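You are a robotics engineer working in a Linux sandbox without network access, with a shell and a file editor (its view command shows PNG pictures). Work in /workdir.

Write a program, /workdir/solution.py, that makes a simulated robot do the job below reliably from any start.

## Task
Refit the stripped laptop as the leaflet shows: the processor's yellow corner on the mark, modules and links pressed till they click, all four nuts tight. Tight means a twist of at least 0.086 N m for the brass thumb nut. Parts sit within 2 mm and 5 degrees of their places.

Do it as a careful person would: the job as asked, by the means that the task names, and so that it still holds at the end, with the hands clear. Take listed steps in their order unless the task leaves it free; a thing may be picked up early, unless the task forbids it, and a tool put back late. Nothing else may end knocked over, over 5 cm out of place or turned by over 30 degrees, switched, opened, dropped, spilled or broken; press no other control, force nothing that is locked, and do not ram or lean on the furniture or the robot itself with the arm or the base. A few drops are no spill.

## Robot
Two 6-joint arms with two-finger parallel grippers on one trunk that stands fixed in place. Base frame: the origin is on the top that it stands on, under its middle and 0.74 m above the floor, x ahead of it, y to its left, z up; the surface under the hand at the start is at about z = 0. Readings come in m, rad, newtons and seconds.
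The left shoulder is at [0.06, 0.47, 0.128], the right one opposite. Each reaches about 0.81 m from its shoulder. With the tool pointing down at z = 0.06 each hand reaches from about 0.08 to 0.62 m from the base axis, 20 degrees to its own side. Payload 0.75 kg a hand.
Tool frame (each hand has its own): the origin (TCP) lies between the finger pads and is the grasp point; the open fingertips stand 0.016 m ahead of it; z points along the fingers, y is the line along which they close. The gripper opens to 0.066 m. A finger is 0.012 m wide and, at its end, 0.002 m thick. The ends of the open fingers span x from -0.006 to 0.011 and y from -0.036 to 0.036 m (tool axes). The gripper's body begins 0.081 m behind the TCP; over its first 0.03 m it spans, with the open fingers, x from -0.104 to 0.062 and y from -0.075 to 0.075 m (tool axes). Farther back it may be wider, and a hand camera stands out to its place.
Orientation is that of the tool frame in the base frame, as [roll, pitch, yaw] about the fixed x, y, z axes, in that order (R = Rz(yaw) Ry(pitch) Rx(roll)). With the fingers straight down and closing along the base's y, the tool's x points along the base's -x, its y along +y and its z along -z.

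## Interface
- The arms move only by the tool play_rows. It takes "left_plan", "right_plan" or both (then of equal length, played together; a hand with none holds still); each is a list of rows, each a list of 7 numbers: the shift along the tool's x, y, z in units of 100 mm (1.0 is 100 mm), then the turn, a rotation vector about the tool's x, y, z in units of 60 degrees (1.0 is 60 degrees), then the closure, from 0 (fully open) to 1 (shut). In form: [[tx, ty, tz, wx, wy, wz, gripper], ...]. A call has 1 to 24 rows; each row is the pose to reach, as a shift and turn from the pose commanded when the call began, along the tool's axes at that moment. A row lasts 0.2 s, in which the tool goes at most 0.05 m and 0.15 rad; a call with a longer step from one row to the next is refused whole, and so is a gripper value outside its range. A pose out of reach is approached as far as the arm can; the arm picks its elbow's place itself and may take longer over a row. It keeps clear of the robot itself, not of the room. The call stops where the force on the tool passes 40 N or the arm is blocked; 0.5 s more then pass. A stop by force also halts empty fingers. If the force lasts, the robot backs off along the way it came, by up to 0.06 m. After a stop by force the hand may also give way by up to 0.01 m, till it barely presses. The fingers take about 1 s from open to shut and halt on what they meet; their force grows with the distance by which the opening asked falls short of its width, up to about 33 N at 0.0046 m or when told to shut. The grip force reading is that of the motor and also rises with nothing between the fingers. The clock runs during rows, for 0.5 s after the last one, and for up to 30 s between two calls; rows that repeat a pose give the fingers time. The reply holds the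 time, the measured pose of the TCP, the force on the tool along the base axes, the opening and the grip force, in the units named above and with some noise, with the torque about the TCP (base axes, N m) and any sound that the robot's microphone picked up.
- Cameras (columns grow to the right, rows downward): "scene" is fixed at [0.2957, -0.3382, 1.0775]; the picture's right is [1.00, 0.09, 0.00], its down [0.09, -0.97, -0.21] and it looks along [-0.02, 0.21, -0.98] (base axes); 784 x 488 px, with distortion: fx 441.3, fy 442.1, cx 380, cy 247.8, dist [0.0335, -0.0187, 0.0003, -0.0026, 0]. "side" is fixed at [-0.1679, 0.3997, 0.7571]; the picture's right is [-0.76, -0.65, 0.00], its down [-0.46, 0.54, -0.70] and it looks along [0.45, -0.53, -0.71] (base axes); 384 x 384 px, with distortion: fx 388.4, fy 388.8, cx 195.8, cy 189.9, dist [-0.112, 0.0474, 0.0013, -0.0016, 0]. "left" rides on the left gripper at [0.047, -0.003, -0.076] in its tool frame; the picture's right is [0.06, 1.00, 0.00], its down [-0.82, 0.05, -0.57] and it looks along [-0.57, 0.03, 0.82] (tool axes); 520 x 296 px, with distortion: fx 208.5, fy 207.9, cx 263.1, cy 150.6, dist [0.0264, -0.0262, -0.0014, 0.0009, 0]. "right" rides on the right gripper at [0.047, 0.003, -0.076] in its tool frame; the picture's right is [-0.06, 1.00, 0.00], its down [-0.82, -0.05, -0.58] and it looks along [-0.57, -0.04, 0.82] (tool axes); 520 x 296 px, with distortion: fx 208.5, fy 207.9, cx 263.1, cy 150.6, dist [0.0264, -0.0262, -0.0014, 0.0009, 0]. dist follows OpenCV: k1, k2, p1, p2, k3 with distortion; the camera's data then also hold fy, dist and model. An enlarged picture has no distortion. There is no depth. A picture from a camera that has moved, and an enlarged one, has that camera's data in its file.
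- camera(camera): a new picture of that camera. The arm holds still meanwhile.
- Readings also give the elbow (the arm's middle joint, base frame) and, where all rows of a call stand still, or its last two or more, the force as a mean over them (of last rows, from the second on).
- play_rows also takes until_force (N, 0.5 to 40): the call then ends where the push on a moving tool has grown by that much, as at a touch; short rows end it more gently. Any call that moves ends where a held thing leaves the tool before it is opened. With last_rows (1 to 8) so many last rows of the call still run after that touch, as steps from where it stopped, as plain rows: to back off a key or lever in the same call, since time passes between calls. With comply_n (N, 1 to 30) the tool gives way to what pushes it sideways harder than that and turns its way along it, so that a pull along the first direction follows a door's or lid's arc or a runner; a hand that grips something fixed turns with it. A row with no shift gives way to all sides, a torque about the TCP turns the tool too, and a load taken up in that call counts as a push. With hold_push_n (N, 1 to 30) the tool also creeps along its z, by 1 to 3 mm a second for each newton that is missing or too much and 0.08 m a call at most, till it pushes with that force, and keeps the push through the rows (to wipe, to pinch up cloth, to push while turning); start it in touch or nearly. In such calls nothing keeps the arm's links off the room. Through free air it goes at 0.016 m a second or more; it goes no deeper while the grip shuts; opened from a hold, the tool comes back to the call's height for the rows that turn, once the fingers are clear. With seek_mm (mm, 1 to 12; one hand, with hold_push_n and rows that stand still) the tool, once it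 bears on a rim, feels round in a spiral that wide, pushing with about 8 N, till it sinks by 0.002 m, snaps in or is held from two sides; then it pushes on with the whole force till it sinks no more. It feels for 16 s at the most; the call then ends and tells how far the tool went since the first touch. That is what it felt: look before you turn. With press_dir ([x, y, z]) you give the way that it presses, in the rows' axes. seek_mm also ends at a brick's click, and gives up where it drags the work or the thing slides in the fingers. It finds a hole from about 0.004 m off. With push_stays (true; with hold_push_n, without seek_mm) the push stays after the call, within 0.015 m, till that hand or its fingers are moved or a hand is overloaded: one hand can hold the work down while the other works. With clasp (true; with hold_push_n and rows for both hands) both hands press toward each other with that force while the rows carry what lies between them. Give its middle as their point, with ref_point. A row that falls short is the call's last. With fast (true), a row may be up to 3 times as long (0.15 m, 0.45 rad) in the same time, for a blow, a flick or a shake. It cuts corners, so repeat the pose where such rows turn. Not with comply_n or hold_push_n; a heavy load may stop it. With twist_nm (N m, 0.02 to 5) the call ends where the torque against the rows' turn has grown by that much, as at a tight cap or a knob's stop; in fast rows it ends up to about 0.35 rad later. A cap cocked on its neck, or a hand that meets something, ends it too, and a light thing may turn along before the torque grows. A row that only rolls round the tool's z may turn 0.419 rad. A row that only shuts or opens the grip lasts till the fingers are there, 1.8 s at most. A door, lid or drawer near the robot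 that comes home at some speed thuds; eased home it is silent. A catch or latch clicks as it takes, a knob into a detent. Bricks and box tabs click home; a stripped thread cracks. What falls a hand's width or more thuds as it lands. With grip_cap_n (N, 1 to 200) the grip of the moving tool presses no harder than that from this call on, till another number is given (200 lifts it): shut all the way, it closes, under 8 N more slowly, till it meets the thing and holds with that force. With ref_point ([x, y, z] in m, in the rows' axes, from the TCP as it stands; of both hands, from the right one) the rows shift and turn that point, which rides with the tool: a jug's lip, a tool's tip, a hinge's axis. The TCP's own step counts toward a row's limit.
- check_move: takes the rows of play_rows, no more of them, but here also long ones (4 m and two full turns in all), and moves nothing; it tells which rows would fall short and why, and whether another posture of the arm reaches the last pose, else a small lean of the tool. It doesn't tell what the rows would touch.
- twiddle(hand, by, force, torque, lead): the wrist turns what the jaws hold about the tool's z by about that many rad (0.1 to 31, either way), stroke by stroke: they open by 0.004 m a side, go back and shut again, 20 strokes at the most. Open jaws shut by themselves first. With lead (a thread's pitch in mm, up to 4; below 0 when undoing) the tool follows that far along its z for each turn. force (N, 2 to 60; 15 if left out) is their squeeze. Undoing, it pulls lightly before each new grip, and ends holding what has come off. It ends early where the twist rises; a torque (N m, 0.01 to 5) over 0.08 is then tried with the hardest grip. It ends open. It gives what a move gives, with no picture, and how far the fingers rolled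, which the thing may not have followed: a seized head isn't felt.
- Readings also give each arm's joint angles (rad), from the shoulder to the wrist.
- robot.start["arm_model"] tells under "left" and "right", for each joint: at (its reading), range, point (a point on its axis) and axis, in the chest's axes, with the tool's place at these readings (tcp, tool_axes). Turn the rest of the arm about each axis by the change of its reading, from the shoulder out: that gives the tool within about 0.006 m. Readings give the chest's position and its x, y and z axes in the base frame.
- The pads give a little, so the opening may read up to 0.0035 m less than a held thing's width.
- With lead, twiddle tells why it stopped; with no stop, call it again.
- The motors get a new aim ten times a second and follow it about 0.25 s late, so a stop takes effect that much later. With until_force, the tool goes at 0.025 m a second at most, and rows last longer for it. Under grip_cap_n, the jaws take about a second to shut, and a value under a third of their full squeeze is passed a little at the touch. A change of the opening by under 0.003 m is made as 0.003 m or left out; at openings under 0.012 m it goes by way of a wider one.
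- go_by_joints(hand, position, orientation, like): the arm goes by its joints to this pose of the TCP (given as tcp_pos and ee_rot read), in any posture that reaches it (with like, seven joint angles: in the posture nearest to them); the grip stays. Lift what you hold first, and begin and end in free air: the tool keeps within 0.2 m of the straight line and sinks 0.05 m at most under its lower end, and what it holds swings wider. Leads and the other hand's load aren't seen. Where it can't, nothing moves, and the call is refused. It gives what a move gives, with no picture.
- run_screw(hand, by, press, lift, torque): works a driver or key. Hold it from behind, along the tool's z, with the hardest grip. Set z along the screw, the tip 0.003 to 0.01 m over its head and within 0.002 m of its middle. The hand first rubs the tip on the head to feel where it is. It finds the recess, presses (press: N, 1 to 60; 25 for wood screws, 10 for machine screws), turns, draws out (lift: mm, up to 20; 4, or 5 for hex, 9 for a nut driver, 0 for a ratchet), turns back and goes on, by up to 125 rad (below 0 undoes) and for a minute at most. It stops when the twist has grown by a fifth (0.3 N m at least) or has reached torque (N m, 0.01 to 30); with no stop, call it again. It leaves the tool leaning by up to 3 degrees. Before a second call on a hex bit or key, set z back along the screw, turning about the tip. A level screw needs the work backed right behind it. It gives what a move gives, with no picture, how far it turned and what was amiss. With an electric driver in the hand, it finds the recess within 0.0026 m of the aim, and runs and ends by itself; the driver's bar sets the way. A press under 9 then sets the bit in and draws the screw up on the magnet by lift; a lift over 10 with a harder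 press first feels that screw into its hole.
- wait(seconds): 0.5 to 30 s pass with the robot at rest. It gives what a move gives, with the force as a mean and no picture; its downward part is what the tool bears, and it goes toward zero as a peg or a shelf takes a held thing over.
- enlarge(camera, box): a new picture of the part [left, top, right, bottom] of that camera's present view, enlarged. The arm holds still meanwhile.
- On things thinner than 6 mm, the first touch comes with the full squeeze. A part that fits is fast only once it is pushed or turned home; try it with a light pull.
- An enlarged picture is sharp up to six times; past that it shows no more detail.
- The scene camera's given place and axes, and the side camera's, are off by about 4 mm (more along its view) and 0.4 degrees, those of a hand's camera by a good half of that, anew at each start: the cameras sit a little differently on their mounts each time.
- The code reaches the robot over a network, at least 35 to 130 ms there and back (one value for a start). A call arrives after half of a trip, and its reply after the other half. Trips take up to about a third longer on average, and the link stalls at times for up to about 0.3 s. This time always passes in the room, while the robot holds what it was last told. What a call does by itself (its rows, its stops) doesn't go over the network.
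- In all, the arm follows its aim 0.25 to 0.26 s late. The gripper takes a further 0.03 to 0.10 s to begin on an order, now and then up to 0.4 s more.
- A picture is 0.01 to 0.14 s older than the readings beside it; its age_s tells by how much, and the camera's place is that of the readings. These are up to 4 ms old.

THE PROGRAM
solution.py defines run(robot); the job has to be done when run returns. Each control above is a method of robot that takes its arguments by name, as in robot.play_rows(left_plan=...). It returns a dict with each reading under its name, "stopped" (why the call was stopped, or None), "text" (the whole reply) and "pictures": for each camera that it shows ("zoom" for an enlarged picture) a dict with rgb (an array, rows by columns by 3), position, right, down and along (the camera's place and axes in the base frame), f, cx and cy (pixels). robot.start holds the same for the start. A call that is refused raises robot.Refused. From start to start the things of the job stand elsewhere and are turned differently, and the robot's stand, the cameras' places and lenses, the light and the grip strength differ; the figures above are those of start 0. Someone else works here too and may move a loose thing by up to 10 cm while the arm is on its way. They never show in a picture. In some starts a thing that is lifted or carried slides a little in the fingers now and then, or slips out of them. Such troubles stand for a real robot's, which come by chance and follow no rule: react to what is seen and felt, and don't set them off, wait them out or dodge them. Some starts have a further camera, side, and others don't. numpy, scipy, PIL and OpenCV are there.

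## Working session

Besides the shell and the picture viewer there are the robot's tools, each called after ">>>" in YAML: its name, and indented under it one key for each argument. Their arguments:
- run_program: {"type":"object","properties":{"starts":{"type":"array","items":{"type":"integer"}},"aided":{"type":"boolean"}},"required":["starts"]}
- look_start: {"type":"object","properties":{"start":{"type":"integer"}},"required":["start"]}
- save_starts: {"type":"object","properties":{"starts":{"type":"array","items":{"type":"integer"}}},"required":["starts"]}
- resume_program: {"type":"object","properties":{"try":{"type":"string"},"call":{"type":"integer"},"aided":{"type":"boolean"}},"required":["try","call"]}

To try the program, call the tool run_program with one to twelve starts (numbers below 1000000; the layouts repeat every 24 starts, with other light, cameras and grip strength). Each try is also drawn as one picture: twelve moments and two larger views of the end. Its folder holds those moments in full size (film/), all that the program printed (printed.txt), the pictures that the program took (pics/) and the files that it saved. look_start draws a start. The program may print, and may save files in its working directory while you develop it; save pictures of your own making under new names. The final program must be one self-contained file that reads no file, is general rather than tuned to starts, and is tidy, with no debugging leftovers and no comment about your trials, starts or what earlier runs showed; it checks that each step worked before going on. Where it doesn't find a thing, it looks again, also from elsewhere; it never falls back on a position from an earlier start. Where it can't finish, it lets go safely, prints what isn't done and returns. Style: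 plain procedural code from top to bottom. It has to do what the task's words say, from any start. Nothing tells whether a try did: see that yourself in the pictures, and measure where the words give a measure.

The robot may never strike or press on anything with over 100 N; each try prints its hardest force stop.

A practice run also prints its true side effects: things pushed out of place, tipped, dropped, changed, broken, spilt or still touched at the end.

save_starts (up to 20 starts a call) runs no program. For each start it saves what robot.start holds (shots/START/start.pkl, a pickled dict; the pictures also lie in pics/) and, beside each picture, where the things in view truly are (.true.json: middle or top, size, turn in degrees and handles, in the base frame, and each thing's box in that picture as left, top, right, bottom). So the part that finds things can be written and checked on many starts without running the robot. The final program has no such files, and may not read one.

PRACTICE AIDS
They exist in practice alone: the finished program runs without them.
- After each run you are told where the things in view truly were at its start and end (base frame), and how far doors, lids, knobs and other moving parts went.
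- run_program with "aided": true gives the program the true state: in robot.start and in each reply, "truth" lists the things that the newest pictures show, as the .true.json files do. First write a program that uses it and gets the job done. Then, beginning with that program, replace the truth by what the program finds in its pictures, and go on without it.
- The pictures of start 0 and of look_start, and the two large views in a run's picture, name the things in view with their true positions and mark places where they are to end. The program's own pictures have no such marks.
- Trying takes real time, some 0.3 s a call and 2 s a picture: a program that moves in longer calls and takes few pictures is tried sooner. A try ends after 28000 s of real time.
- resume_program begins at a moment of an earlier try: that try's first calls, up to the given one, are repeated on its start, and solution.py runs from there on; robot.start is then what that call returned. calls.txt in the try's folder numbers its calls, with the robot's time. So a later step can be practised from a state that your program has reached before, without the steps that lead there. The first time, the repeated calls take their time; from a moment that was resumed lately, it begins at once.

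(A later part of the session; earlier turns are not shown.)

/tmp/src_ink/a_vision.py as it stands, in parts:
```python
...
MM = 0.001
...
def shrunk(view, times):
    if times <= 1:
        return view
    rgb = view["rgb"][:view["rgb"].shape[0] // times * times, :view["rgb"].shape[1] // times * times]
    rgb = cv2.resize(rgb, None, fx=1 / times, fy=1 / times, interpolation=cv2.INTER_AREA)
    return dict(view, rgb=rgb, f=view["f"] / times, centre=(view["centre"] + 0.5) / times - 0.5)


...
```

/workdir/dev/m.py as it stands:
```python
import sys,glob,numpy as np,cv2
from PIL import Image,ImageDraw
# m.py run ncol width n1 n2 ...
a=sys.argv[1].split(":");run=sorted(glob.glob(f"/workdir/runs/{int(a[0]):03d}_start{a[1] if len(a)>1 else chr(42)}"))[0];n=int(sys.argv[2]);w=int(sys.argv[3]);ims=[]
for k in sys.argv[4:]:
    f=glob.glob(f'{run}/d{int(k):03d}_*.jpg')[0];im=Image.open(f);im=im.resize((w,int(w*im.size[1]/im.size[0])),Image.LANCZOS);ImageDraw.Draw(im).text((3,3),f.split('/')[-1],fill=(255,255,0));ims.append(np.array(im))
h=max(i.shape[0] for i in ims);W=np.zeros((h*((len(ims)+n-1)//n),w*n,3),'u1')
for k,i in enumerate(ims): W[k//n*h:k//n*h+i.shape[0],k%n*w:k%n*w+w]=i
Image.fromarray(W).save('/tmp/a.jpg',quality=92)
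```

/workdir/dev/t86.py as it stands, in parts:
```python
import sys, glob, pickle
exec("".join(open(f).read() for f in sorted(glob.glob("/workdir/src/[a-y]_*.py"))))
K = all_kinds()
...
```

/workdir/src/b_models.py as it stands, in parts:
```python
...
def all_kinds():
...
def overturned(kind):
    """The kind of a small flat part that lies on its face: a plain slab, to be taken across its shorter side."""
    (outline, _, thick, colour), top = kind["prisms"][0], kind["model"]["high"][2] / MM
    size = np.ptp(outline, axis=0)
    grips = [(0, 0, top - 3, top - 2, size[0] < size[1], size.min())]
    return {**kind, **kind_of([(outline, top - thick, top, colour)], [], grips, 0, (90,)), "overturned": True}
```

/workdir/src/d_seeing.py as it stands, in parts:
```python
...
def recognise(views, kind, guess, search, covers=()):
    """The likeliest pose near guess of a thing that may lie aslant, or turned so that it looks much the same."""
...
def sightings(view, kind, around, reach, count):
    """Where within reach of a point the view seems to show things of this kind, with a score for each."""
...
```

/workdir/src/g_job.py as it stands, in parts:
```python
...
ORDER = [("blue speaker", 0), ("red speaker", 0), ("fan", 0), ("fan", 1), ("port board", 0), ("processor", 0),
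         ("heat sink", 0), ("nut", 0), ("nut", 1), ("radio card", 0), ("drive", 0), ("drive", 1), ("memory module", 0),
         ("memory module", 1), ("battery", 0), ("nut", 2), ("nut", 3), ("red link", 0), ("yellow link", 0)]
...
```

```bash
cd /workdir && grep -v -E "opening|travel|learn|park|match other|steer|check_move|lower|push" runs/035_start12/log.txt | cut -c1-200 | tail -n +24 | grep -v "inspect\|settle\|put ->" | head -150; python dev/m.py 035:3 3 520 47 48 49 53 54 95 93 94 116
```

```text
  81    123   recognise processor [315.2 75.0 13.9 h0.1 t0.1] s0.38 d [-1.2 -2.6  5. ][-0.  -0.   0.2] d032_rprocessor
  81    123  spot -> True
  89    132   match processor [315.0 75.7 15.6 h0.0 t0.3] s0.41 d [-0.1  0.7  1.7][ 0.3  0.2 -0.1] d033_processor
  99    141   grip -> True
 100    143  take -> True
 100    143  FLIP processor True [35.0 -70.0 46.1 h135.0 t110.0]
 109    155  FLIPPED truth [249. -89.  19.] z[0.017, 0.022] yaw 45.0 tilt 180
 109    155  ===== processor 0
 114    164    survey 3s d036_survey overturn0.38 overturn0.23 processo-0.06
 129    172    survey 7s d039_survey overturn0.48 redlink0.42 overturn0.38
 144    188    survey 8s d042_survey overturn0.48 overturn0.47 redlink0.42
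 151    207        adopt overturnedprocessor [47.5 -55.8 19.0 h-134.8 t0.3] [0.59]
 151    207    survey 3s d043_survey overturn0.59 overturn0.48 overturn0.47
 151    207       adopt redlink [364.9 -12.5 -0.9 h146.1 t0.1] [0.42]
 151    207   search -> True 26s
 153    207   plan processor [47.5 -55.8 19.0 h-134.8 t0.3] right lean 42 cost 4.6 final False open 54 hold [-9.4  0.  15. ] goal [35.0 -70.0 54.1 h45.0 t110.0] 2s
 158    216    recognise processor [50.7 -53.1 27.5 h-135.1 t35.9] s-0.07 d [-4.2  0.4  8.6][ -1.9 -36.1  -0.4] d044_rprocessor
 158    216    recognise overturnedprocessor [48.4 -54.3 20.4 h43.7 t10.0] s0.05 d [-1.7 -0.4  1.4][-15.    4.9 177.7] d045_roverturnedprocessor
 158    216   spot -> False
 163    223    survey 3s d046_survey overturn0.24 overturn0.17 processo0.05
 178    232    survey 6s d049_survey overturn0.47 overturn0.24 overturn0.17
 193    246    survey 7s d052_survey overturn0.47 overturn0.46 overturn0.24
 200    264    survey 3s d053_survey overturn0.57 overturn0.47 overturn0.46
 205    273    survey 3s d054_survey overturn0.57 overturn0.47 overturn0.46
 210    282    survey 3s d055_survey overturn0.57 overturn0.47 overturn0.46
 210    282       adopt overturnedprocessor [47.3 -55.8 18.8 h-134.8 t0.1] [0.57]
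 210    282   search -> True 30s
 212    282   plan processor [47.3 -55.8 18.8 h-134.8 t0.1] right lean 42 cost 4.7 final False open 54 hold [-9.4  0.  15. ] goal [35.0 -70.0 54.1 h45.0 t110.0] 2s
 217    291    recognise processor [50.6 -53.0 27.4 h134.9 t36.1] s-0.07 d [-4.4  0.4  8.5][ 26.2 -30.4 -87. ] d056_rprocessor
 217    291    recognise overturnedprocessor [47.3 -56.3 16.5 h-134.9 t0.2] s0.17 d [ 0.3  0.3 -2.3][ 0.1  0.  -0.1] d057_roverturnedprocessor
 217    291   spot -> False
 222    298    survey 4s d058_survey overturn0.23 overturn0.15 processo0.06
 237    308    survey 7s d061_survey overturn0.47 overturn0.23 overturn0.18
 252    322    survey 7s d064_survey overturn0.47 overturn0.47 overturn0.23
 259    340    survey 3s d065_survey overturn0.60 overturn0.47 overturn0.47
 264    349    survey 3s d066_survey overturn0.60 overturn0.47 overturn0.47
 269    358    survey 3s d067_survey overturn0.60 overturn0.47 overturn0.47
 269    358   search -> False 31s
 273    364    survey 2s d068_survey overturn0.22 overturn0.16 processo0.11
 288    372    survey 7s d071_survey overturn0.47 overturn0.22 overturn0.17
 303    387    survey 6s d074_survey overturn0.47 overturn0.46 overturn0.22
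 310    405    survey 3s d075_survey overturn0.47 overturn0.46 overturn0.22
 316    417    survey 3s d076_survey overturn0.47 overturn0.46 overturn0.22
 321    426    survey 2s d077_survey overturn0.47 overturn0.46 overturn0.22
 321    426       adopt overturnedprocessor [48.0 -57.7 27.6 h-134.3 t8.1] [0.47]
 321    426   search -> True 27s
 323    426   plan processor [48.0 -57.7 27.6 h-134.3 t8.1] right lean 42 cost 4.9 final False open 54 hold [-9.4  0.  15. ] goal [35.0 -70.0 54.1 h45.0 t110.0] 1s
 329    442    recognise processor [51.7 -53.9 27.9 h44.9 t0.1] s-0.03 d [-5.2 -0.1  0.9][ 10.9  -6.7 178.7] d078_rprocessor
 329    442    recognise overturnedprocessor [47.6 -55.9 17.4 h-134.9 t1.9] s0.24 d [ -2.2  -0.8 -10.1][ 4.3  8.8 -0.6] d079_roverturnedprocessor
 329    442   spot -> False
 329    442  RESULT processor 0 False None None
 329    442  GAVE UP processor
 340    458   recognise radiocard [-330.2 -35.3 16.5 h0.0 t0.2] s0.64 d [0.9 0.1 4.9][ 0.  -0.2 -0. ] d080_rradiocard
 340    458  spot -> True
 348    466   match radiocard [-330.1 -35.1 16.3 h-0.0 t0.6] s0.72 d [ 0.1  0.2 -0.2][ 0.   0.8 -0. ] d081_radiocard
 359    476   grip -> True
 360    478  take -> True
 360    478  FLIP radio card True [-65.0 -70.0 34.8 h180.0 t110.0]
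 370    492  FLIPPED truth [236.  40.  20.] z[0.017, 0.022] yaw -90.0 tilt 180
 370    492  ===== radio card 0
 375    501    survey 6s d084_survey radiocar0.39 radiocar0.36 overturn0.16
 390    513    survey 11s d087_survey overturn0.49 overturn0.46 radiocar0.39
 405    531    survey 11s d090_survey overturn0.49 overturn0.47 overturn0.47
 412    552    survey 4s d091_survey radiocar0.52 overturn0.49 overturn0.47
 419    566    survey 5s d092_survey overturn0.58 radiocar0.52 overturn0.49
 426    580    survey 5s d093_survey overturn0.58 radiocar0.52 overturn0.49
 426    580       adopt radiocard [-68.9 4.2 39.5 h90.0 t0.0] [0.52]
 426    580       adopt overturnedprocessor [47.4 -55.7 19.2 h-134.8 t0.3] [0.58]
 426    580   search -> True 46s
 427    580   plan radio card [-68.9 4.2 39.5 h90.0 t0.0] right lean 10 cost 0.4 final True open 37 hold [-7.1  0.  18.3] goal [120.0 -31.0 22.6 h0.0 t0.0] 0s
 435    599    recognise radiocard [-68.7 11.6 38.4 h90.7 t22.8] s0.15 d [ 7.4 -0.2 -1.1][ 0.9 22.8  0.7] d094_rradiocard
 435    599    recognise overturnedradiocard [-69.0 10.1 30.5 h91.1 t26.1] s-0.19 d [ 5.9  0.1 -9. ][ 3.9 25.9  1. ] d095_roverturnedradiocard
 435    599   spot -> False
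 443    615    survey 3s d096_survey radiocar0.40 radiocar0.35 overturn0.24
 458    623    survey 4s d099_survey overturn0.49 radiocar0.40 radiocar0.38
 473    635    survey 4s d102_survey overturn0.49 overturn0.47 radiocar0.40
 480    651    survey 2s d103_survey overturn0.50 overturn0.49 overturn0.47
 487    662    survey 2s d104_survey overturn0.50 overturn0.49 radiocar0.49
 494    674    survey 2s d105_survey overturn0.50 overturn0.49 radiocar0.49
 494    674       adopt overturnedradiocard [-80.1 -69.4 20.5 h-179.4 t10.5] [0.5]
 494    674   search -> True 23s
 498    674   plan radio card [-80.1 -69.4 20.5 h-179.4 t10.5] left lean 48 cost 5.9 final False open 38 hold [10.8  0.  14.6] goal [0.0 -70.0 50.8 h-45.0 t110.0] 2s
 505    690    recognise radiocard [-87.0 -66.4 36.4 h180.0 t0.0] s-0.01 d [ 9.1 -1.4 15. ][-6.5  8.2 -0.7] d106_rradiocard
 505    690    recognise overturnedradiocard [-85.4 -67.0 30.6 h178.7 t9.1] s0.13 d [ 6.7 -1.4  9.5][-4.2 -0.6 -1.6] d107_roverturnedradiocard
 505    690   spot -> False
 510    698    survey 2s d108_survey radiocar0.42 radiocar0.40 overturn0.20
 525    706    survey 5s d111_survey overturn0.48 radiocar0.42 radiocar0.40
 540    718    survey 5s d114_survey overturn0.48 overturn0.46 radiocar0.42
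 547    733    survey 2s d115_survey radiocar0.54 overturn0.48 overturn0.46
 554    744    survey 2s d116_survey radiocar0.54 overturn0.49 overturn0.48
 561    756    survey 2s d117_survey radiocar0.54 overturn0.49 overturn0.48
 561    756       adopt radiocard [-94.6 13.8 24.8 h2.7 t19.2] [0.4]
 561    756   search -> True 23s
 562    756   plan radio card [-94.6 13.8 24.8 h2.7 t19.2] right lean 0 cost 0.2 final True open 37 hold [-6.4  0.  18.1] goal [120.0 -31.0 22.6 h0.0 t0.0] 0s
 569    770    recognise radiocard [-93.5 14.4 24.9 h-0.4 t3.4] s0.22 d [1.  0.7 0.3][ -9.4 -18.   -2.5] d118_rradiocard
 569    770    recognise overturnedradiocard [-95.9 15.2 19.4 h0.5 t2.3] s0.03 d [ 0.3  0.3 -5.7][-12.2 -13.   -2.5] d119_roverturnedradiocard
 569    770   spot -> False
 576    782    survey 2s d120_survey radiocar0.36 radiocar0.35 overturn0.17
 591    790    survey 5s d123_survey overturn0.47 radiocar0.38 radiocar0.36
 606    802    survey 5s d126_survey overturn0.47 overturn0.46 radiocar0.40
 613    818    survey 2s d127_survey overturn0.47 overturn0.46 radiocar0.40
 618    826    survey 2s d128_survey radiocar0.51 overturn0.47 overturn0.46
 625    838    survey 2s d129_survey radiocar0.51 overturn0.47 overturn0.46
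 625    838       adopt radiocard [120.4 -31.4 22.6 h0.8 t0.0] [0.4]
 625    838   search -> True 23s
 626    838   plan radio card [120.4 -31.4 22.6 h0.8 t0.0] right lean 10 cost 0.2 final True open 37 hold [-0.9  0.  18.3] goal [120.0 -31.0 22.6 h0.0 t0.0] 0s
 631    844    recognise radiocard [119.5 -31.3 26.8 h-0.1 t7.5] s0.37 d [-0.9  0.1  4.2][-0.5  7.5 -0.9] d130_rradiocard
 631    844    recognise overturnedradiocard [119.9 -31.4 18.5 h-0.0 t0.0] s0.22 d [-0.6  0.  -4.1][-0.   0.1 -0.8] d131_roverturnedradiocard
 631    844   spot -> True
 633    844   plan radio card [119.5 -31.3 26.8 h-0.1 t7.5] right lean 10 cost 0.1 final True open 37 hold [-0.9  0.  18.3] goal [120.0 -31.0 22.6 h0.0 t0.0] 0s
 636    848    match radiocard [119.8 -31.0 25.8 h0.3 t7.4] s0.27 d [ 0.4  0.3 -0.9][ 0.5 -0.   0.4] d132_radiocard
 648    860    grip -> False
 649    862   take -> False
 651    862   plan radio card [119.8 -31.0 25.8 h0.3 t7.4] right lean 10 cost 0.5 final True open 37 hold [-7.1  0.  18.6] goal [120.0 -31.0 22.6 h0.0 t0.0] 0s
 656    871    recognise radiocard [120.2 -30.9 25.9 h0.1 t17.1] s0.31 d [0.4 0.1 0.2][ 0.9  9.6 -0.1] d133_rradiocard
 656    871    recognise overturnedradiocard [119.5 -30.9 18.2 h0.0 t0.1] s0.23 d [ 0.7  0.1 -7.6][ 0.  -7.6 -0.2] d134_roverturnedradiocard
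 656    871   spot -> False
 656    871  RESULT radio card 0 False None None
 656    871  GAVE UP radio card
 665    882   recognise drive [240.1 167.9 15.2 h-0.0 t0.3] s0.76 d [-0.3 -1.1  2.6][-0.1 -0.2 -0.1] d135_rdrive
 665    882  spot -> True
 672    886   match drive [240.2 167.8 15.3 h-0.0 t0.8] s0.89 d [ 0.2 -0.1  0.1][-0.  -0.6  0. ] d136_drive
 682    895   grip -> True
 683    897  take -> True
 683    897  FLIP drive True [-35.0 -70.0 58.4 h180.0 t110.0]
 693    910  FLIPPED truth [233. -43.  24.] z[0.017, 0.03] yaw -99.0 tilt 175
 693    910  ===== drive 0
 699    920        adopt overturneddrive [2.1 -71.6 20.6 h171.4 t0.1] [0.54]
 699    920    survey 4s d139_survey overturn0.54 overturn0.44 radiocar0.39
 699    920       adopt radiocard [-89.7 -25.2 35.5 h-1.8 t11.4] [0.38]
 699    920   search -> True 5s
 703    920   plan drive [2.1 -71.6 20.6 h171.4 t0.1] left lean 42 cost 5.9 final False open 38 hold [ 9.4  0.  18.7] goal [-65.0 -70.0 58.4 h-0.0 t110.0] 1s
 710    936    recognise drive [0.1 -70.0 37.0 h-8.6 t0.1] s-0.05 d [ 2.3 -1.3 16.4][  0.    0.1 180. ] d140_rdrive
 710    936    recognise overturneddrive [1.8 -72.0 20.5 h171.4 t0.2] s0.51 d [ 0.3  0.5 -0.2][-0.1  0.2 -0. ] d141_roverturneddrive
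 710    936   spot -> True
 714    936   plan drive [1.8 -72.0 20.5 h171.4 t0.2] left lean 42 cost 5.6 final False open 38 hold [ 9.4  0.  18.7] goal [-65.0 -70.0 58.4 h-0.0 t110.0] 0s
 717    940    match overturneddrive [2.0 -72.0 19.7 h171.5 t1.1] s0.66 d [-0.2 -0.1 -0.7][-0.5  0.8  0.1] d142_overturneddrive
 728    950    grip -> True
 729    952   take -> True
 741    974    survey 2s d143_survey overturn0.47 overturn0.28 drive0.11
 756    982        adopt drive [355.2 168.6 12.6 h-0.0 t0.2] [0.76]
 756    982    survey 4s d146_survey drive0.76 drive0.76 drive0.75
 756    982   search -> True 9s
 759    982   plan drive [355.2 168.6 12.6 h-0.0 t0.2] right lean 28 cost 0.5 final True open 38 hold [ 4.   0.  17.9] goal [-119.0 15.0 22.6 h0.0 t0.0] 0s
 764    994    recognise drive [355.1 167.5 15.4 h0.1 t0.1] s0.76 d [-0.1 -1.1  2.9][-0.2 -0.1  0.1] d147_rdrive
 764    994    recognise overturneddrive [352.2 168.1 3.9 h0.1 t2.2] s0.09 d [-3.  -0.5 -8.6][-0.2 -2.2  0.1] d148_roverturneddrive
 764    994   spot -> True
 767    994   plan drive [355.1 167.5 15.4 h0.1 t0.1] right lean 28 cost 0.4 final True open 38 hold [ 4.   0.  17.9] goal [-119.0 15.0 22.6 h0.0 t0.0] 0s
 770    998    match drive [355.2 167.5 15.4 h-0.0 t0.3] s0.84 d [0.  0.1 0. ][-0.  -0.2 -0.1] d149_drive
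 785   1012    grip -> True
```

View /tmp/a.jpg

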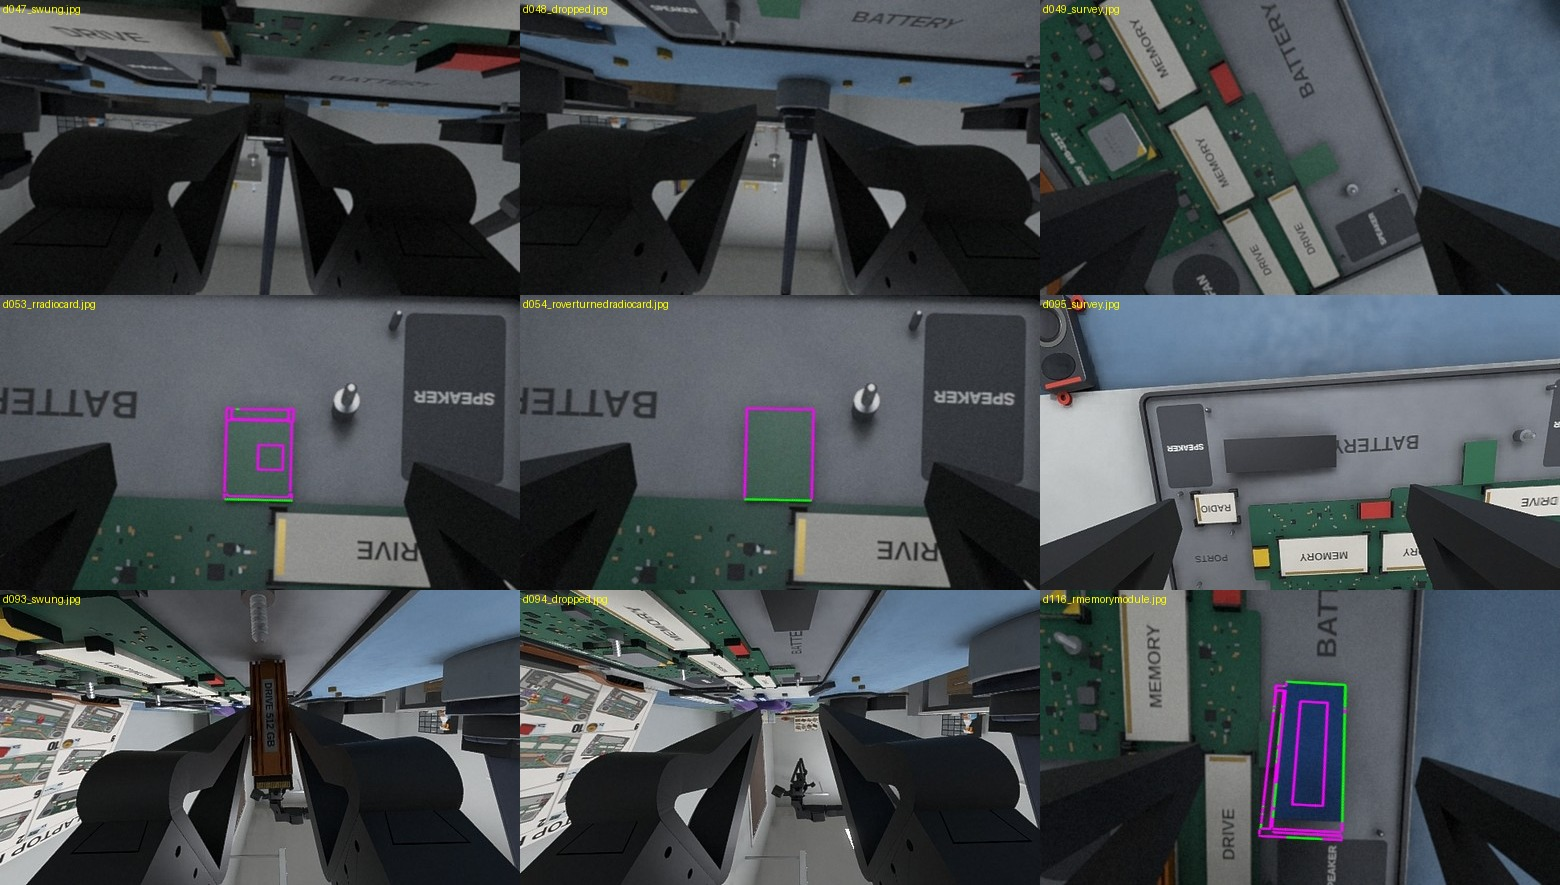

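```bash
cd /workdir && sed -n 60,335p src/a_vision.py
```

```text
    for k, (a, b) in enumerate([(1, 1), (-1, 1), (-1, -1), (1, -1)]):
        middle = np.array([u + a * (wide / 2 - corner), v + b * (deep / 2 - corner)])
        points += [middle + corner * np.array([np.cos(t), np.sin(t)]) for t in arc + k * np.pi / 2]
    return np.array(points)


def disc(u, v, radius, deep=None, start=0, end=360):
    """Outline of a circle or ellipse, or a stretch of it."""
    t = np.radians(np.arange(start, min(end + 1, start + 360), 7.5))
    return np.c_[u + radius * np.cos(t), v + (deep or radius) * np.sin(t)]


def shape(prisms, spacing=1.0, ground=(135, 140, 150, 1)):
    """A model from (outline, foot, top, colour) prisms in mm, with points spaced along its edges.

    A colour with a fourth number is that of a shiny face or an unknown ground, which may look like anything."""
    walls, samples, colours = [], [], []
    for k, (outline, foot, top, colour) in enumerate(sorted(prisms, key=lambda p: p[2])):
        ring = np.pad(np.r_[outline, outline[:1]], [(0, 0), (0, 3 - len(outline[0]))]).astype(float)
        run = np.r_[0, np.cumsum(np.linalg.norm(np.diff(ring, axis=0), axis=1))]
        count = max(6, round(run[-1] / spacing))
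        along = (np.arange(count) + 0.5) * run[-1] / count
        side = np.searchsorted(run, along) - 1
        way = (ring[side + 1] - ring[side]) / (run[side + 1] - run[side])[:, None]
        spot = ring[side] + way * (along - run[side])[:, None]
        for level, face in [(top, 2 * k)] + [(foot, 2 * k + 1)] * int(top > foot):
            samples.append(np.c_[(spot + [0, 0, level]) * MM, way, np.full((count, 2), [face, (top - foot) * MM])])
        cuts = np.unique(np.r_[run[:-1], np.arange(0, run[-1] - 1, 20.0)])
        fine = np.array([np.interp(cuts, run, axis) for axis in ring.T]).T
        onward = np.roll(fine, -1, axis=0)
        walls.append(np.stack([fine + [0, 0, top], onward + [0, 0, top], onward + [0, 0, foot], fine + [0, 0, foot]], 1))
        colours += [colour, [0.55 * c for c in colour]]
    colours.append(ground)
    samples, ends, walls = np.vstack(samples), np.cumsum([len(wall) for wall in walls]), np.vstack(walls) * MM
    return {"walls": walls, "runs": list(zip(np.r_[0, ends[:-1]], ends)), "low": walls.min(axis=(0, 1)),
            "high": walls.max(axis=(0, 1)), "points": samples[:, :3], "ways": samples[:, 3:6],
            "faces": samples[:, 6].astype(int), "drops": samples[:, 7:], "colours": np.array([c[:3] for c in colours], float),
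            "shiny": np.array([len(c) > 3 for c in colours])}


# ------------------------------------------------------------------ pictures

def as_view(picture):
    """A picture without distortion, with its camera's pose."""
    axes = np.array([picture["right"], picture["down"], picture["along"]], float).T
    return {"rgb": np.asarray(picture["rgb"], np.float32), "f": float(picture["f"]),
            "centre": np.array([picture["cx"], picture["cy"]], float) - 0.5,
            "pose": pose(picture["position"], Rotation.from_matrix(axes).as_matrix())}


def shrunk(view, times):
    if times <= 1:
        return view
    rgb = view["rgb"][:view["rgb"].shape[0] // times * times, :view["rgb"].shape[1] // times * times]
    rgb = cv2.resize(rgb, None, fx=1 / times, fy=1 / times, interpolation=cv2.INTER_AREA)
    return dict(view, rgb=rgb, f=view["f"] / times, centre=(view["centre"] + 0.5) / times - 0.5)


def pixels(view, seen):
    """Pixels of points given in the camera's frame."""
    return seen[..., :2] / np.maximum(seen[..., 2:], 0.004) * view["f"] + view["centre"]


def project(view, points):
    return pixels(view, carry(inverse(view["pose"]), points))


def sample(image, where, outside=0):
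    where = np.asarray(where, np.float32)
    return cv2.remap(image, where[..., 0], where[..., 1], cv2.INTER_LINEAR, borderValue=outside)


def fill(canvas, outlines, value):
    cv2.fillPoly(canvas, (outlines * 16 + 0.5).astype(np.int32), value, shift=4)


def paint(view, model, place, canvas=None, value=None):
    """Which face of the model each pixel shows (-1: none); with value, its silhouette in that value."""
    if canvas is None:
        canvas = np.full(view["rgb"].shape[:2], -1, np.int16)
    seen = carry(inverse(view["pose"]) @ place, model["walls"])
    walls = np.clip(pixels(view, seen), -8000, 8000)
    along, drop = walls[:, 1] - walls[:, 0], walls[:, 3] - walls[:, 0]
    facing = along[:, 0] * drop[:, 1] > along[:, 1] * drop[:, 0]
    shown = (seen[:, 0, 2] > 0.004) & (walls.max(axis=1) > -200).all(axis=1)
    for k, (first, last) in enumerate(model["runs"]):
        if shown[first:last].any():
            if facing[first:last].any():
                fill(canvas, walls[first:last][facing[first:last]], 2 * k + 1 if value is None else value)
            fill(canvas, walls[None, first:last, 0], 2 * k if value is None else value)
    return canvas


def hidden_pixels(view, covers):
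    """Where the fingers, or the given (model, pose) pairs, are in the way."""
    hidden = np.zeros(view["rgb"].shape[:2], np.int16)
    for other, other_place in covers:
        paint(view, other, other_place, hidden, 1)
    for points in view.get("blind", ()):
        fill(hidden, cv2.convexHull(pixels(view, points).astype(np.float32))[None, :, 0], 1)
    return cv2.dilate(hidden, np.ones((7, 7), np.uint8)) > 0


def visible_edges(view, model, place, covers):
    """The model's edge points that the view should show, with the faces on both sides of each."""
    faces = paint(view, model, place)
    faces[hidden_pixels(view, covers)] = -2
    seen_from = inverse(view["pose"]) @ place
    seen = carry(seen_from, model["points"])
    spot = pixels(view, seen)
    way = pixels(view, seen + 1e-4 * model["ways"] @ seen_from[:3, :3].T) - spot
    out = np.c_[-way[:, 1], way[:, 0]] / (np.linalg.norm(way, axis=1, keepdims=True) + 1e-12)
    keep = np.flatnonzero((seen[:, 2] > 0.02) & (spot > 4).all(axis=1)
                          & (spot < np.array(faces.shape[::-1]) - 5).all(axis=1))

    def face_at(offset):
        at = np.round(spot[keep] + offset * out[keep]).astype(int)
        return faces[at[:, 1], at[:, 0]]

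    own = model["faces"][keep]
    top = own - own % 2
    wall = np.einsum("mi,mi->m", pixels(view, seen - model["drops"] * seen_from[:3, 2]) - spot, out)[keep]
    inner, outer, beyond = face_at(-1.7), face_at(1.7), face_at(3.0)
    good = np.where(own == top, (wall < 0.3) | (wall > 3), wall >= 0.3) & ((inner == own) | (inner == top))
    good &= (outer != own) & (outer != top) & (outer != -2) & (beyond != -2)
    return keep[good], spot[keep[good]], out[keep[good]], inner[good], outer[good]


def edge_matches(view, model, place, covers, reach):
    """For each visible edge point: where across the edge the picture has steps, and how well each suits."""
    index, spot, out, inner, outer = visible_edges(view, model, place, covers)
    colours = np.log(model["colours"] + 12)
    step = colours[inner] - colours[outer]
    size = np.linalg.norm(step, axis=1)
    known = ~model["shiny"][inner] & ~model["shiny"][outer]
    use = np.flatnonzero(~known | (size > 0.3))
    use = use[np.linspace(0, len(use) - 1, min(len(use), 900)).astype(int)]
    if len(use) < 6:
        return None
    index, spot, out, inner, outer, step, size, known = [a[use] for a in (index, spot, out, inner, outer, step, size, known)]
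    offsets = np.arange(-reach - 2, reach + 2.1, 0.5)
    line = spot[:, None] + offsets[None, :, None] * out[:, None]
    aside = np.c_[-out[:, 1], out[:, 0]][:, None]
    profile = sum(sample(view["rgb"], line + k * aside) for k in (-1, 0, 1)) / 3
    inside = ((line >= 0) & (line <= np.array(view["rgb"].shape[1::-1]) - 1)).all(axis=2)
    slope = np.linalg.norm(profile[:, 1:-3] + profile[:, :-4] - profile[:, 3:-1] - profile[:, 4:], axis=2)
    before, here, after = slope[:, 1:-3], slope[:, 2:-2], slope[:, 3:-1]
    peak = (here > before) & (here >= after) & inside[:, :-8] & inside[:, 8:]
    shift = offsets[4:-4] + 0.25 * (after - before) / np.maximum(2 * here - before - after, 1e-6) * peak
    found = np.log(profile[:, :-8] + 12) - np.log(profile[:, 8:] + 12)
    strength = np.linalg.norm(found, axis=2)
    agree = np.einsum("mlc,mc->ml", found, step / (size[:, None] + 1e-9)) / (strength + 1e-9)
    wanted = np.where(known, np.clip(0.45 * size, 0.15, 1.0), 0.35)[:, None]
    suits = np.clip(strength / wanted - 0.25, 0, 1) * np.where(known[:, None], np.clip(agree, 0, 1) ** 3, 0.8) * peak
    weight = np.where(inner % 2 == 1, 0.3, np.where(outer == inner + 1, 0.5, 1.0))
    return {"view": view, "index": index, "points": model["points"][index], "spot": spot, "out": out,
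            "shift": shift, "suits": suits, "weight": weight}


def edge_terms(match, place, spread):
    """Residuals in pixels, their weights and their derivatives by a shift and turn in the model's axes."""
    view = match["view"]
    seen_from = inverse(view["pose"]) @ place
    seen = carry(seen_from, match["points"])
    moved = np.einsum("mi,mi->m", pixels(view, seen) - match["spot"], match["out"])
    off = match["shift"] - moved[:, None]
    score = match["suits"] / (1 + (off / spread) ** 2) ** 2
    best = (np.arange(len(off)), score.argmax(axis=1))
    pull = np.c_[match["out"], -np.einsum("mi,mi->m", match["out"], seen[:, :2]) / seen[:, 2]] * view["f"] / seen[:, 2:]
    pull = pull @ seen_from[:3, :3]
    return off[best], score[best] * match["weight"], np.c_[pull, np.cross(match["points"], pull)]


def fit(views, model, guess, doubt, search, covers=(), prior=None):
    """Fit the model's edges to the views.

    doubt: how far the pose may be from prior (else from guess), as shifts and turns in the model's axes,
    or as their covariance.
    search: how far (m) an edge may lie from where the guess puts it.
    Returns the pose, the share of the edges that were found, and the pose's information matrix."""
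    place, prior = guess, guess if prior is None else prior
    stiffness = np.linalg.inv(doubt if np.ndim(doubt) == 2 else np.diag(np.square(doubt)))
    share, knowledge = 0.0, np.zeros((6, 6))
    for reach_m in [search / 2.2 ** k for k in range(4) if search / 2.2 ** k > 0.5 * MM] + [0.0, 0.0]:
        matches = []
        for view in views:
            distance = max(0.08, min(view["pose"][2, 3] / 0.8, norm(view["pose"][:3, 3] - place[:3, 3])))
            reach = max(2.5, reach_m * view["f"] / distance)
            times = int(np.ceil(reach / 9))
            match = edge_matches(shrunk(view, times), model, place, covers, np.ceil(reach / times))
            if match:
                matches.append((match, reach / times))
        if not matches:
            return guess, 0.0, np.zeros((6, 6))
        for narrowing in (1.0, 0.7, 0.5, 0.35, 0.25, 0.25):
            knowledge, drive, hits, total = np.zeros((6, 6)), np.zeros(6), 0.0, 0.0
            for match, reach in matches:
                spread = max(0.8, reach * narrowing)
                off, weight, slope = edge_terms(match, place, spread)
                hits += (np.minimum(2 * weight, match["weight"])).sum()
                total += match["weight"].sum()
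                weight = weight / spread ** 2 * min(1.0, 300 / len(off))
                knowledge += slope.T @ (slope * weight[:, None])
                drive += slope.T @ (off * weight)
            change = np.linalg.solve(knowledge + stiffness, drive + stiffness @ gap(place, prior))
            place = place @ pose(change[:3], change[3:])
            share = hits / (total + 10)
    return place, share, knowledge


def plan_view(view, middle, reach, grain):
    """The view as seen on the level plane through middle, up to reach (x, y) from it, at grain metres a pixel."""
    half = np.ceil(np.asarray(reach) / grain).astype(int)
    eye = view["pose"][:3, 3]
    plan = {"pose": pose(eye, np.diag([1.0, -1.0, -1.0])), "f": (eye[2] - middle[2]) / grain,
            "centre": half + (eye[:2] - middle[:2]) * [1, -1] / grain}
    columns, rows = np.meshgrid(np.arange(-half[0], half[0] + 1), np.arange(-half[1], half[1] + 1))
    plan["ground"] = middle + np.stack([columns, -rows, 0 * rows], axis=-1) * grain
    source = shrunk(view, int(grain * view["f"] / norm(eye - middle)))
    where = project(source, plan["ground"])
    plan["rgb"] = sample(source["rgb"], where)
    plan["shown"] = ((where > 0) & (where < np.array(source["rgb"].shape[1::-1]) - 1)).all(axis=2)
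    return plan


def tints(rgb):
    """Two hue channels and a weak brightness channel."""
    red, green, blue = np.moveaxis(np.log(np.asarray(rgb, np.float32) + 15), -1, 0)
    return np.stack([red - green, blue - green, (red + green + blue) * 0.17], axis=-1)


def ridges(rgb):
    """The direction of edges as a doubled angle, with a strength that saturates."""
    logs = np.log(rgb + 15)
    across, down = cv2.Sobel(logs, -1, 1, 0, scale=1 / 4), cv2.Sobel(logs, -1, 0, 1, scale=1 / 4)
    doubled = np.stack([(across ** 2 - down ** 2).sum(axis=2), 2 * (across * down).sum(axis=2)], axis=-1)
    return doubled / (np.linalg.norm(doubled, axis=2, keepdims=True) + 0.12)


def likely_places(view, model, rest, reach, turns, count, fineness):
    """Poses near rest, turned about the vertical, at which the view looks like the model; the likeliest first."""
    size = model["high"] - model["low"]
    grain = max(norm(size[:2]) / fineness, 0.7 * MM)
    corners = carry(pose(turn=rest[:3, :3]), [model["low"], model["high"]])
    middle = rest[:3, 3] + [0, 0, corners[:, 2].max()]
    half = int(0.5 * (norm(size) + 2 * norm((model["high"] + model["low"])[:2] / 2)) / grain) + 2
    plan = plan_view(view, middle, np.asarray(reach) * np.ones(2) + half * grain, grain)
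    if not plan["shown"].any():
        return []
    shown = cv2.erode(plan["shown"].astype(np.uint8), np.ones((3, 3), np.uint8))[..., None]
    tint, padded = tints(plan["rgb"]), [fft.next_fast_len(length, True) for length in shown.shape[:2]]
    spectrum = fft.rfft2(np.dstack([ridges(plan["rgb"]) * shown, tint, (tint ** 2).sum(axis=2)]), padded, (0, 1))
    offset = plan["centre"] - np.array(shown.shape[1::-1]) // 2 + half
    stamp = {"pose": plan["pose"], "f": plan["f"] * 2, "centre": offset * 2 + 0.5, "rgb": np.zeros((4 * half + 2,) * 2)}
    palette = model["colours"].astype(np.float32)
    best, best_turn = -9.0, 0.0
    for turn in turns:
        faces = paint(stamp, model, pose(rest[:3, 3], Rotation.from_rotvec([0, 0, turn]).as_matrix() @ rest[:3, :3]))
        rgb = cv2.resize(palette[faces], None, fx=0.5, fy=0.5, interpolation=cv2.INTER_AREA)
        body = cv2.resize((faces >= 0).astype(np.float32), None, fx=0.5, fy=0.5, interpolation=cv2.INTER_AREA) ** 4
        body = (body / body.sum())[..., None]
        outline, wanted = ridges(rgb), tints(rgb)
        template = np.dstack([outline / np.linalg.norm(outline, axis=2).sum(), -2 * wanted * body, body])
        product = np.add.reduceat(spectrum * fft.rfft2(template, padded, (0, 1)).conj(), [0, 2], axis=2)
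        sums = fft.irfft2(product, padded, (0, 1))[:len(shown) - 2 * half, :shown.shape[1] - 2 * half]
        score = sums[..., 0] - 0.8 * np.sqrt(np.maximum(sums[..., 1] + (wanted ** 2 * body).sum(), 0) + 0.03)
        best, best_turn = np.maximum(score, best), np.where(score > best, turn, best_turn)
    best[shown[half:-half, half:-half, 0] == 0] = -9.0
    places = []
    while len(places) < count and best.max() > -0.3:
        row, column = np.unravel_index(best.argmax(), best.shape)
        turn = Rotation.from_rotvec([0, 0, best_turn[row, column]]).as_matrix()
        at = np.r_[plan["ground"][row + half, column + half, :2], rest[2, 3]]
        places.append((pose(at, turn @ rest[:3, :3]), float(best.max())))
        cv2.circle(best, (int(column), int(row)), max(2, int(0.7 * size[:2].min() / grain)), -9.0, -1)
    return places
```

```bash
cd /workdir && cat > dev/t87.py <<'EOF'
import sys, glob, pickle
src="".join(open(f).read() for f in sorted(glob.glob("/workdir/src/[a-y]_*.py")))
src=src.replace("np.clip(0.45 * size, 0.15, 1.0), 0.35)", "np.clip(0.45 * size, 0.15, 1.0), model.get('faint',0.35))")
exec(src)
K = all_kinds()
def load(run,n):
    d = pickle.load(open(glob.glob(f"/workdir/runs/{run}/d{n:03d}_*.pkl")[0], "rb")); d["view"]["rgb"] = d["view"]["rgb"].astype("f4"); return d
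for run,n,name in [("035_start3",54,"radio card"),("035_start12",45,"processor"),("035_start12",57,"processor"),("035_start12",79,"processor"),("035_start12",107,"radio card"),("035_start12",141,"drive"),("035_start3",117,"memory module"),
   ("035_start3",38,"processor"),("035_start3",100,"drive"),("035_start3",121,"memory module"),("035_start3",129,"memory module"),("035_start3",137,"memory module"),("035_start12",131,"radio card"),("035_start3",78,"radio card")]:
    d=load(run,n); out=[]
    for times,faint in [(1,.35),(2,.35),(3,.35),(1,.2),(2,.2),(1,.14)]:
        kind=overturned(K[name]); kind["model"]["faint"]=faint; view=shrunk(d["view"],times)
        f=[recognise([view],kind,d["guess"],0.012),*sightings(view,kind,d["guess"][:3,3],0.02,1)]
        p,s=max(f,key=by_score); out.append(f"{s:.2f}(z{p[2,3]/MM:.0f})")
    print(run,n,name,f"f{d['view']['f']:.0f}",*out,flush=True)
EOF
python dev/t87.py; python dev/m.py 035:12 3 520 36 43 45 84 107 143
```

```text
035_start3 54 radio card f451 -0.05(z11) 0.02(z19) 0.12(z27) 0.15(z17) 0.32(z17) 0.28(z17)
035_start12 45 processor f401 0.17(z17) 0.18(z22) 0.22(z23) 0.37(z17) 0.35(z17) 0.45(z17)
035_start12 57 processor f404 0.17(z17) 0.19(z22) 0.19(z25) 0.37(z17) 0.40(z17) 0.44(z17)
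035_start12 79 processor f401 0.24(z17) 0.36(z16) 0.31(z20) 0.40(z17) 0.49(z17) 0.46(z17)
035_start12 107 radio card f445 0.13(z31) 0.34(z30) 0.39(z28) 0.46(z17) 0.48(z17) 0.47(z17)
035_start12 141 drive f292 0.51(z20) 0.49(z21) 0.45(z39) 0.60(z21) 0.60(z21) 0.62(z21)
035_start3 117 memory module f329 0.64(z29) 0.66(z28) 0.66(z28) 0.64(z29) 0.66(z28) 0.64(z29)
035_start3 38 processor f400 0.15(z11) 0.17(z11) 0.13(z11) 0.17(z11) 0.18(z11) 0.18(z11)
035_start3 100 drive f288 0.19(z2) 0.28(z9) 0.26(z10) 0.20(z2) 0.28(z9) 0.19(z2)
035_start3 121 memory module f380 0.47(z25) 0.56(z25) 0.58(z25) 0.47(z25) 0.58(z25) 0.55(z23)
035_start3 129 memory module f368 0.51(z10) 0.52(z10) 0.39(z24) 0.55(z10) 0.60(z10) 0.55(z10)
035_start3 137 memory module f366 0.55(z22) 0.59(z23) 0.63(z23) 0.55(z22) 0.59(z23) 0.55(z22)
035_start12 131 radio card f420 0.22(z19) 0.22(z19) 0.22(z19) 0.22(z19) 0.22(z19) 0.22(z19)
035_start3 78 radio card f448 0.10(z27) 0.14(z21) 0.30(z24) 0.14(z28) 0.20(z26) 0.17(z28)
```

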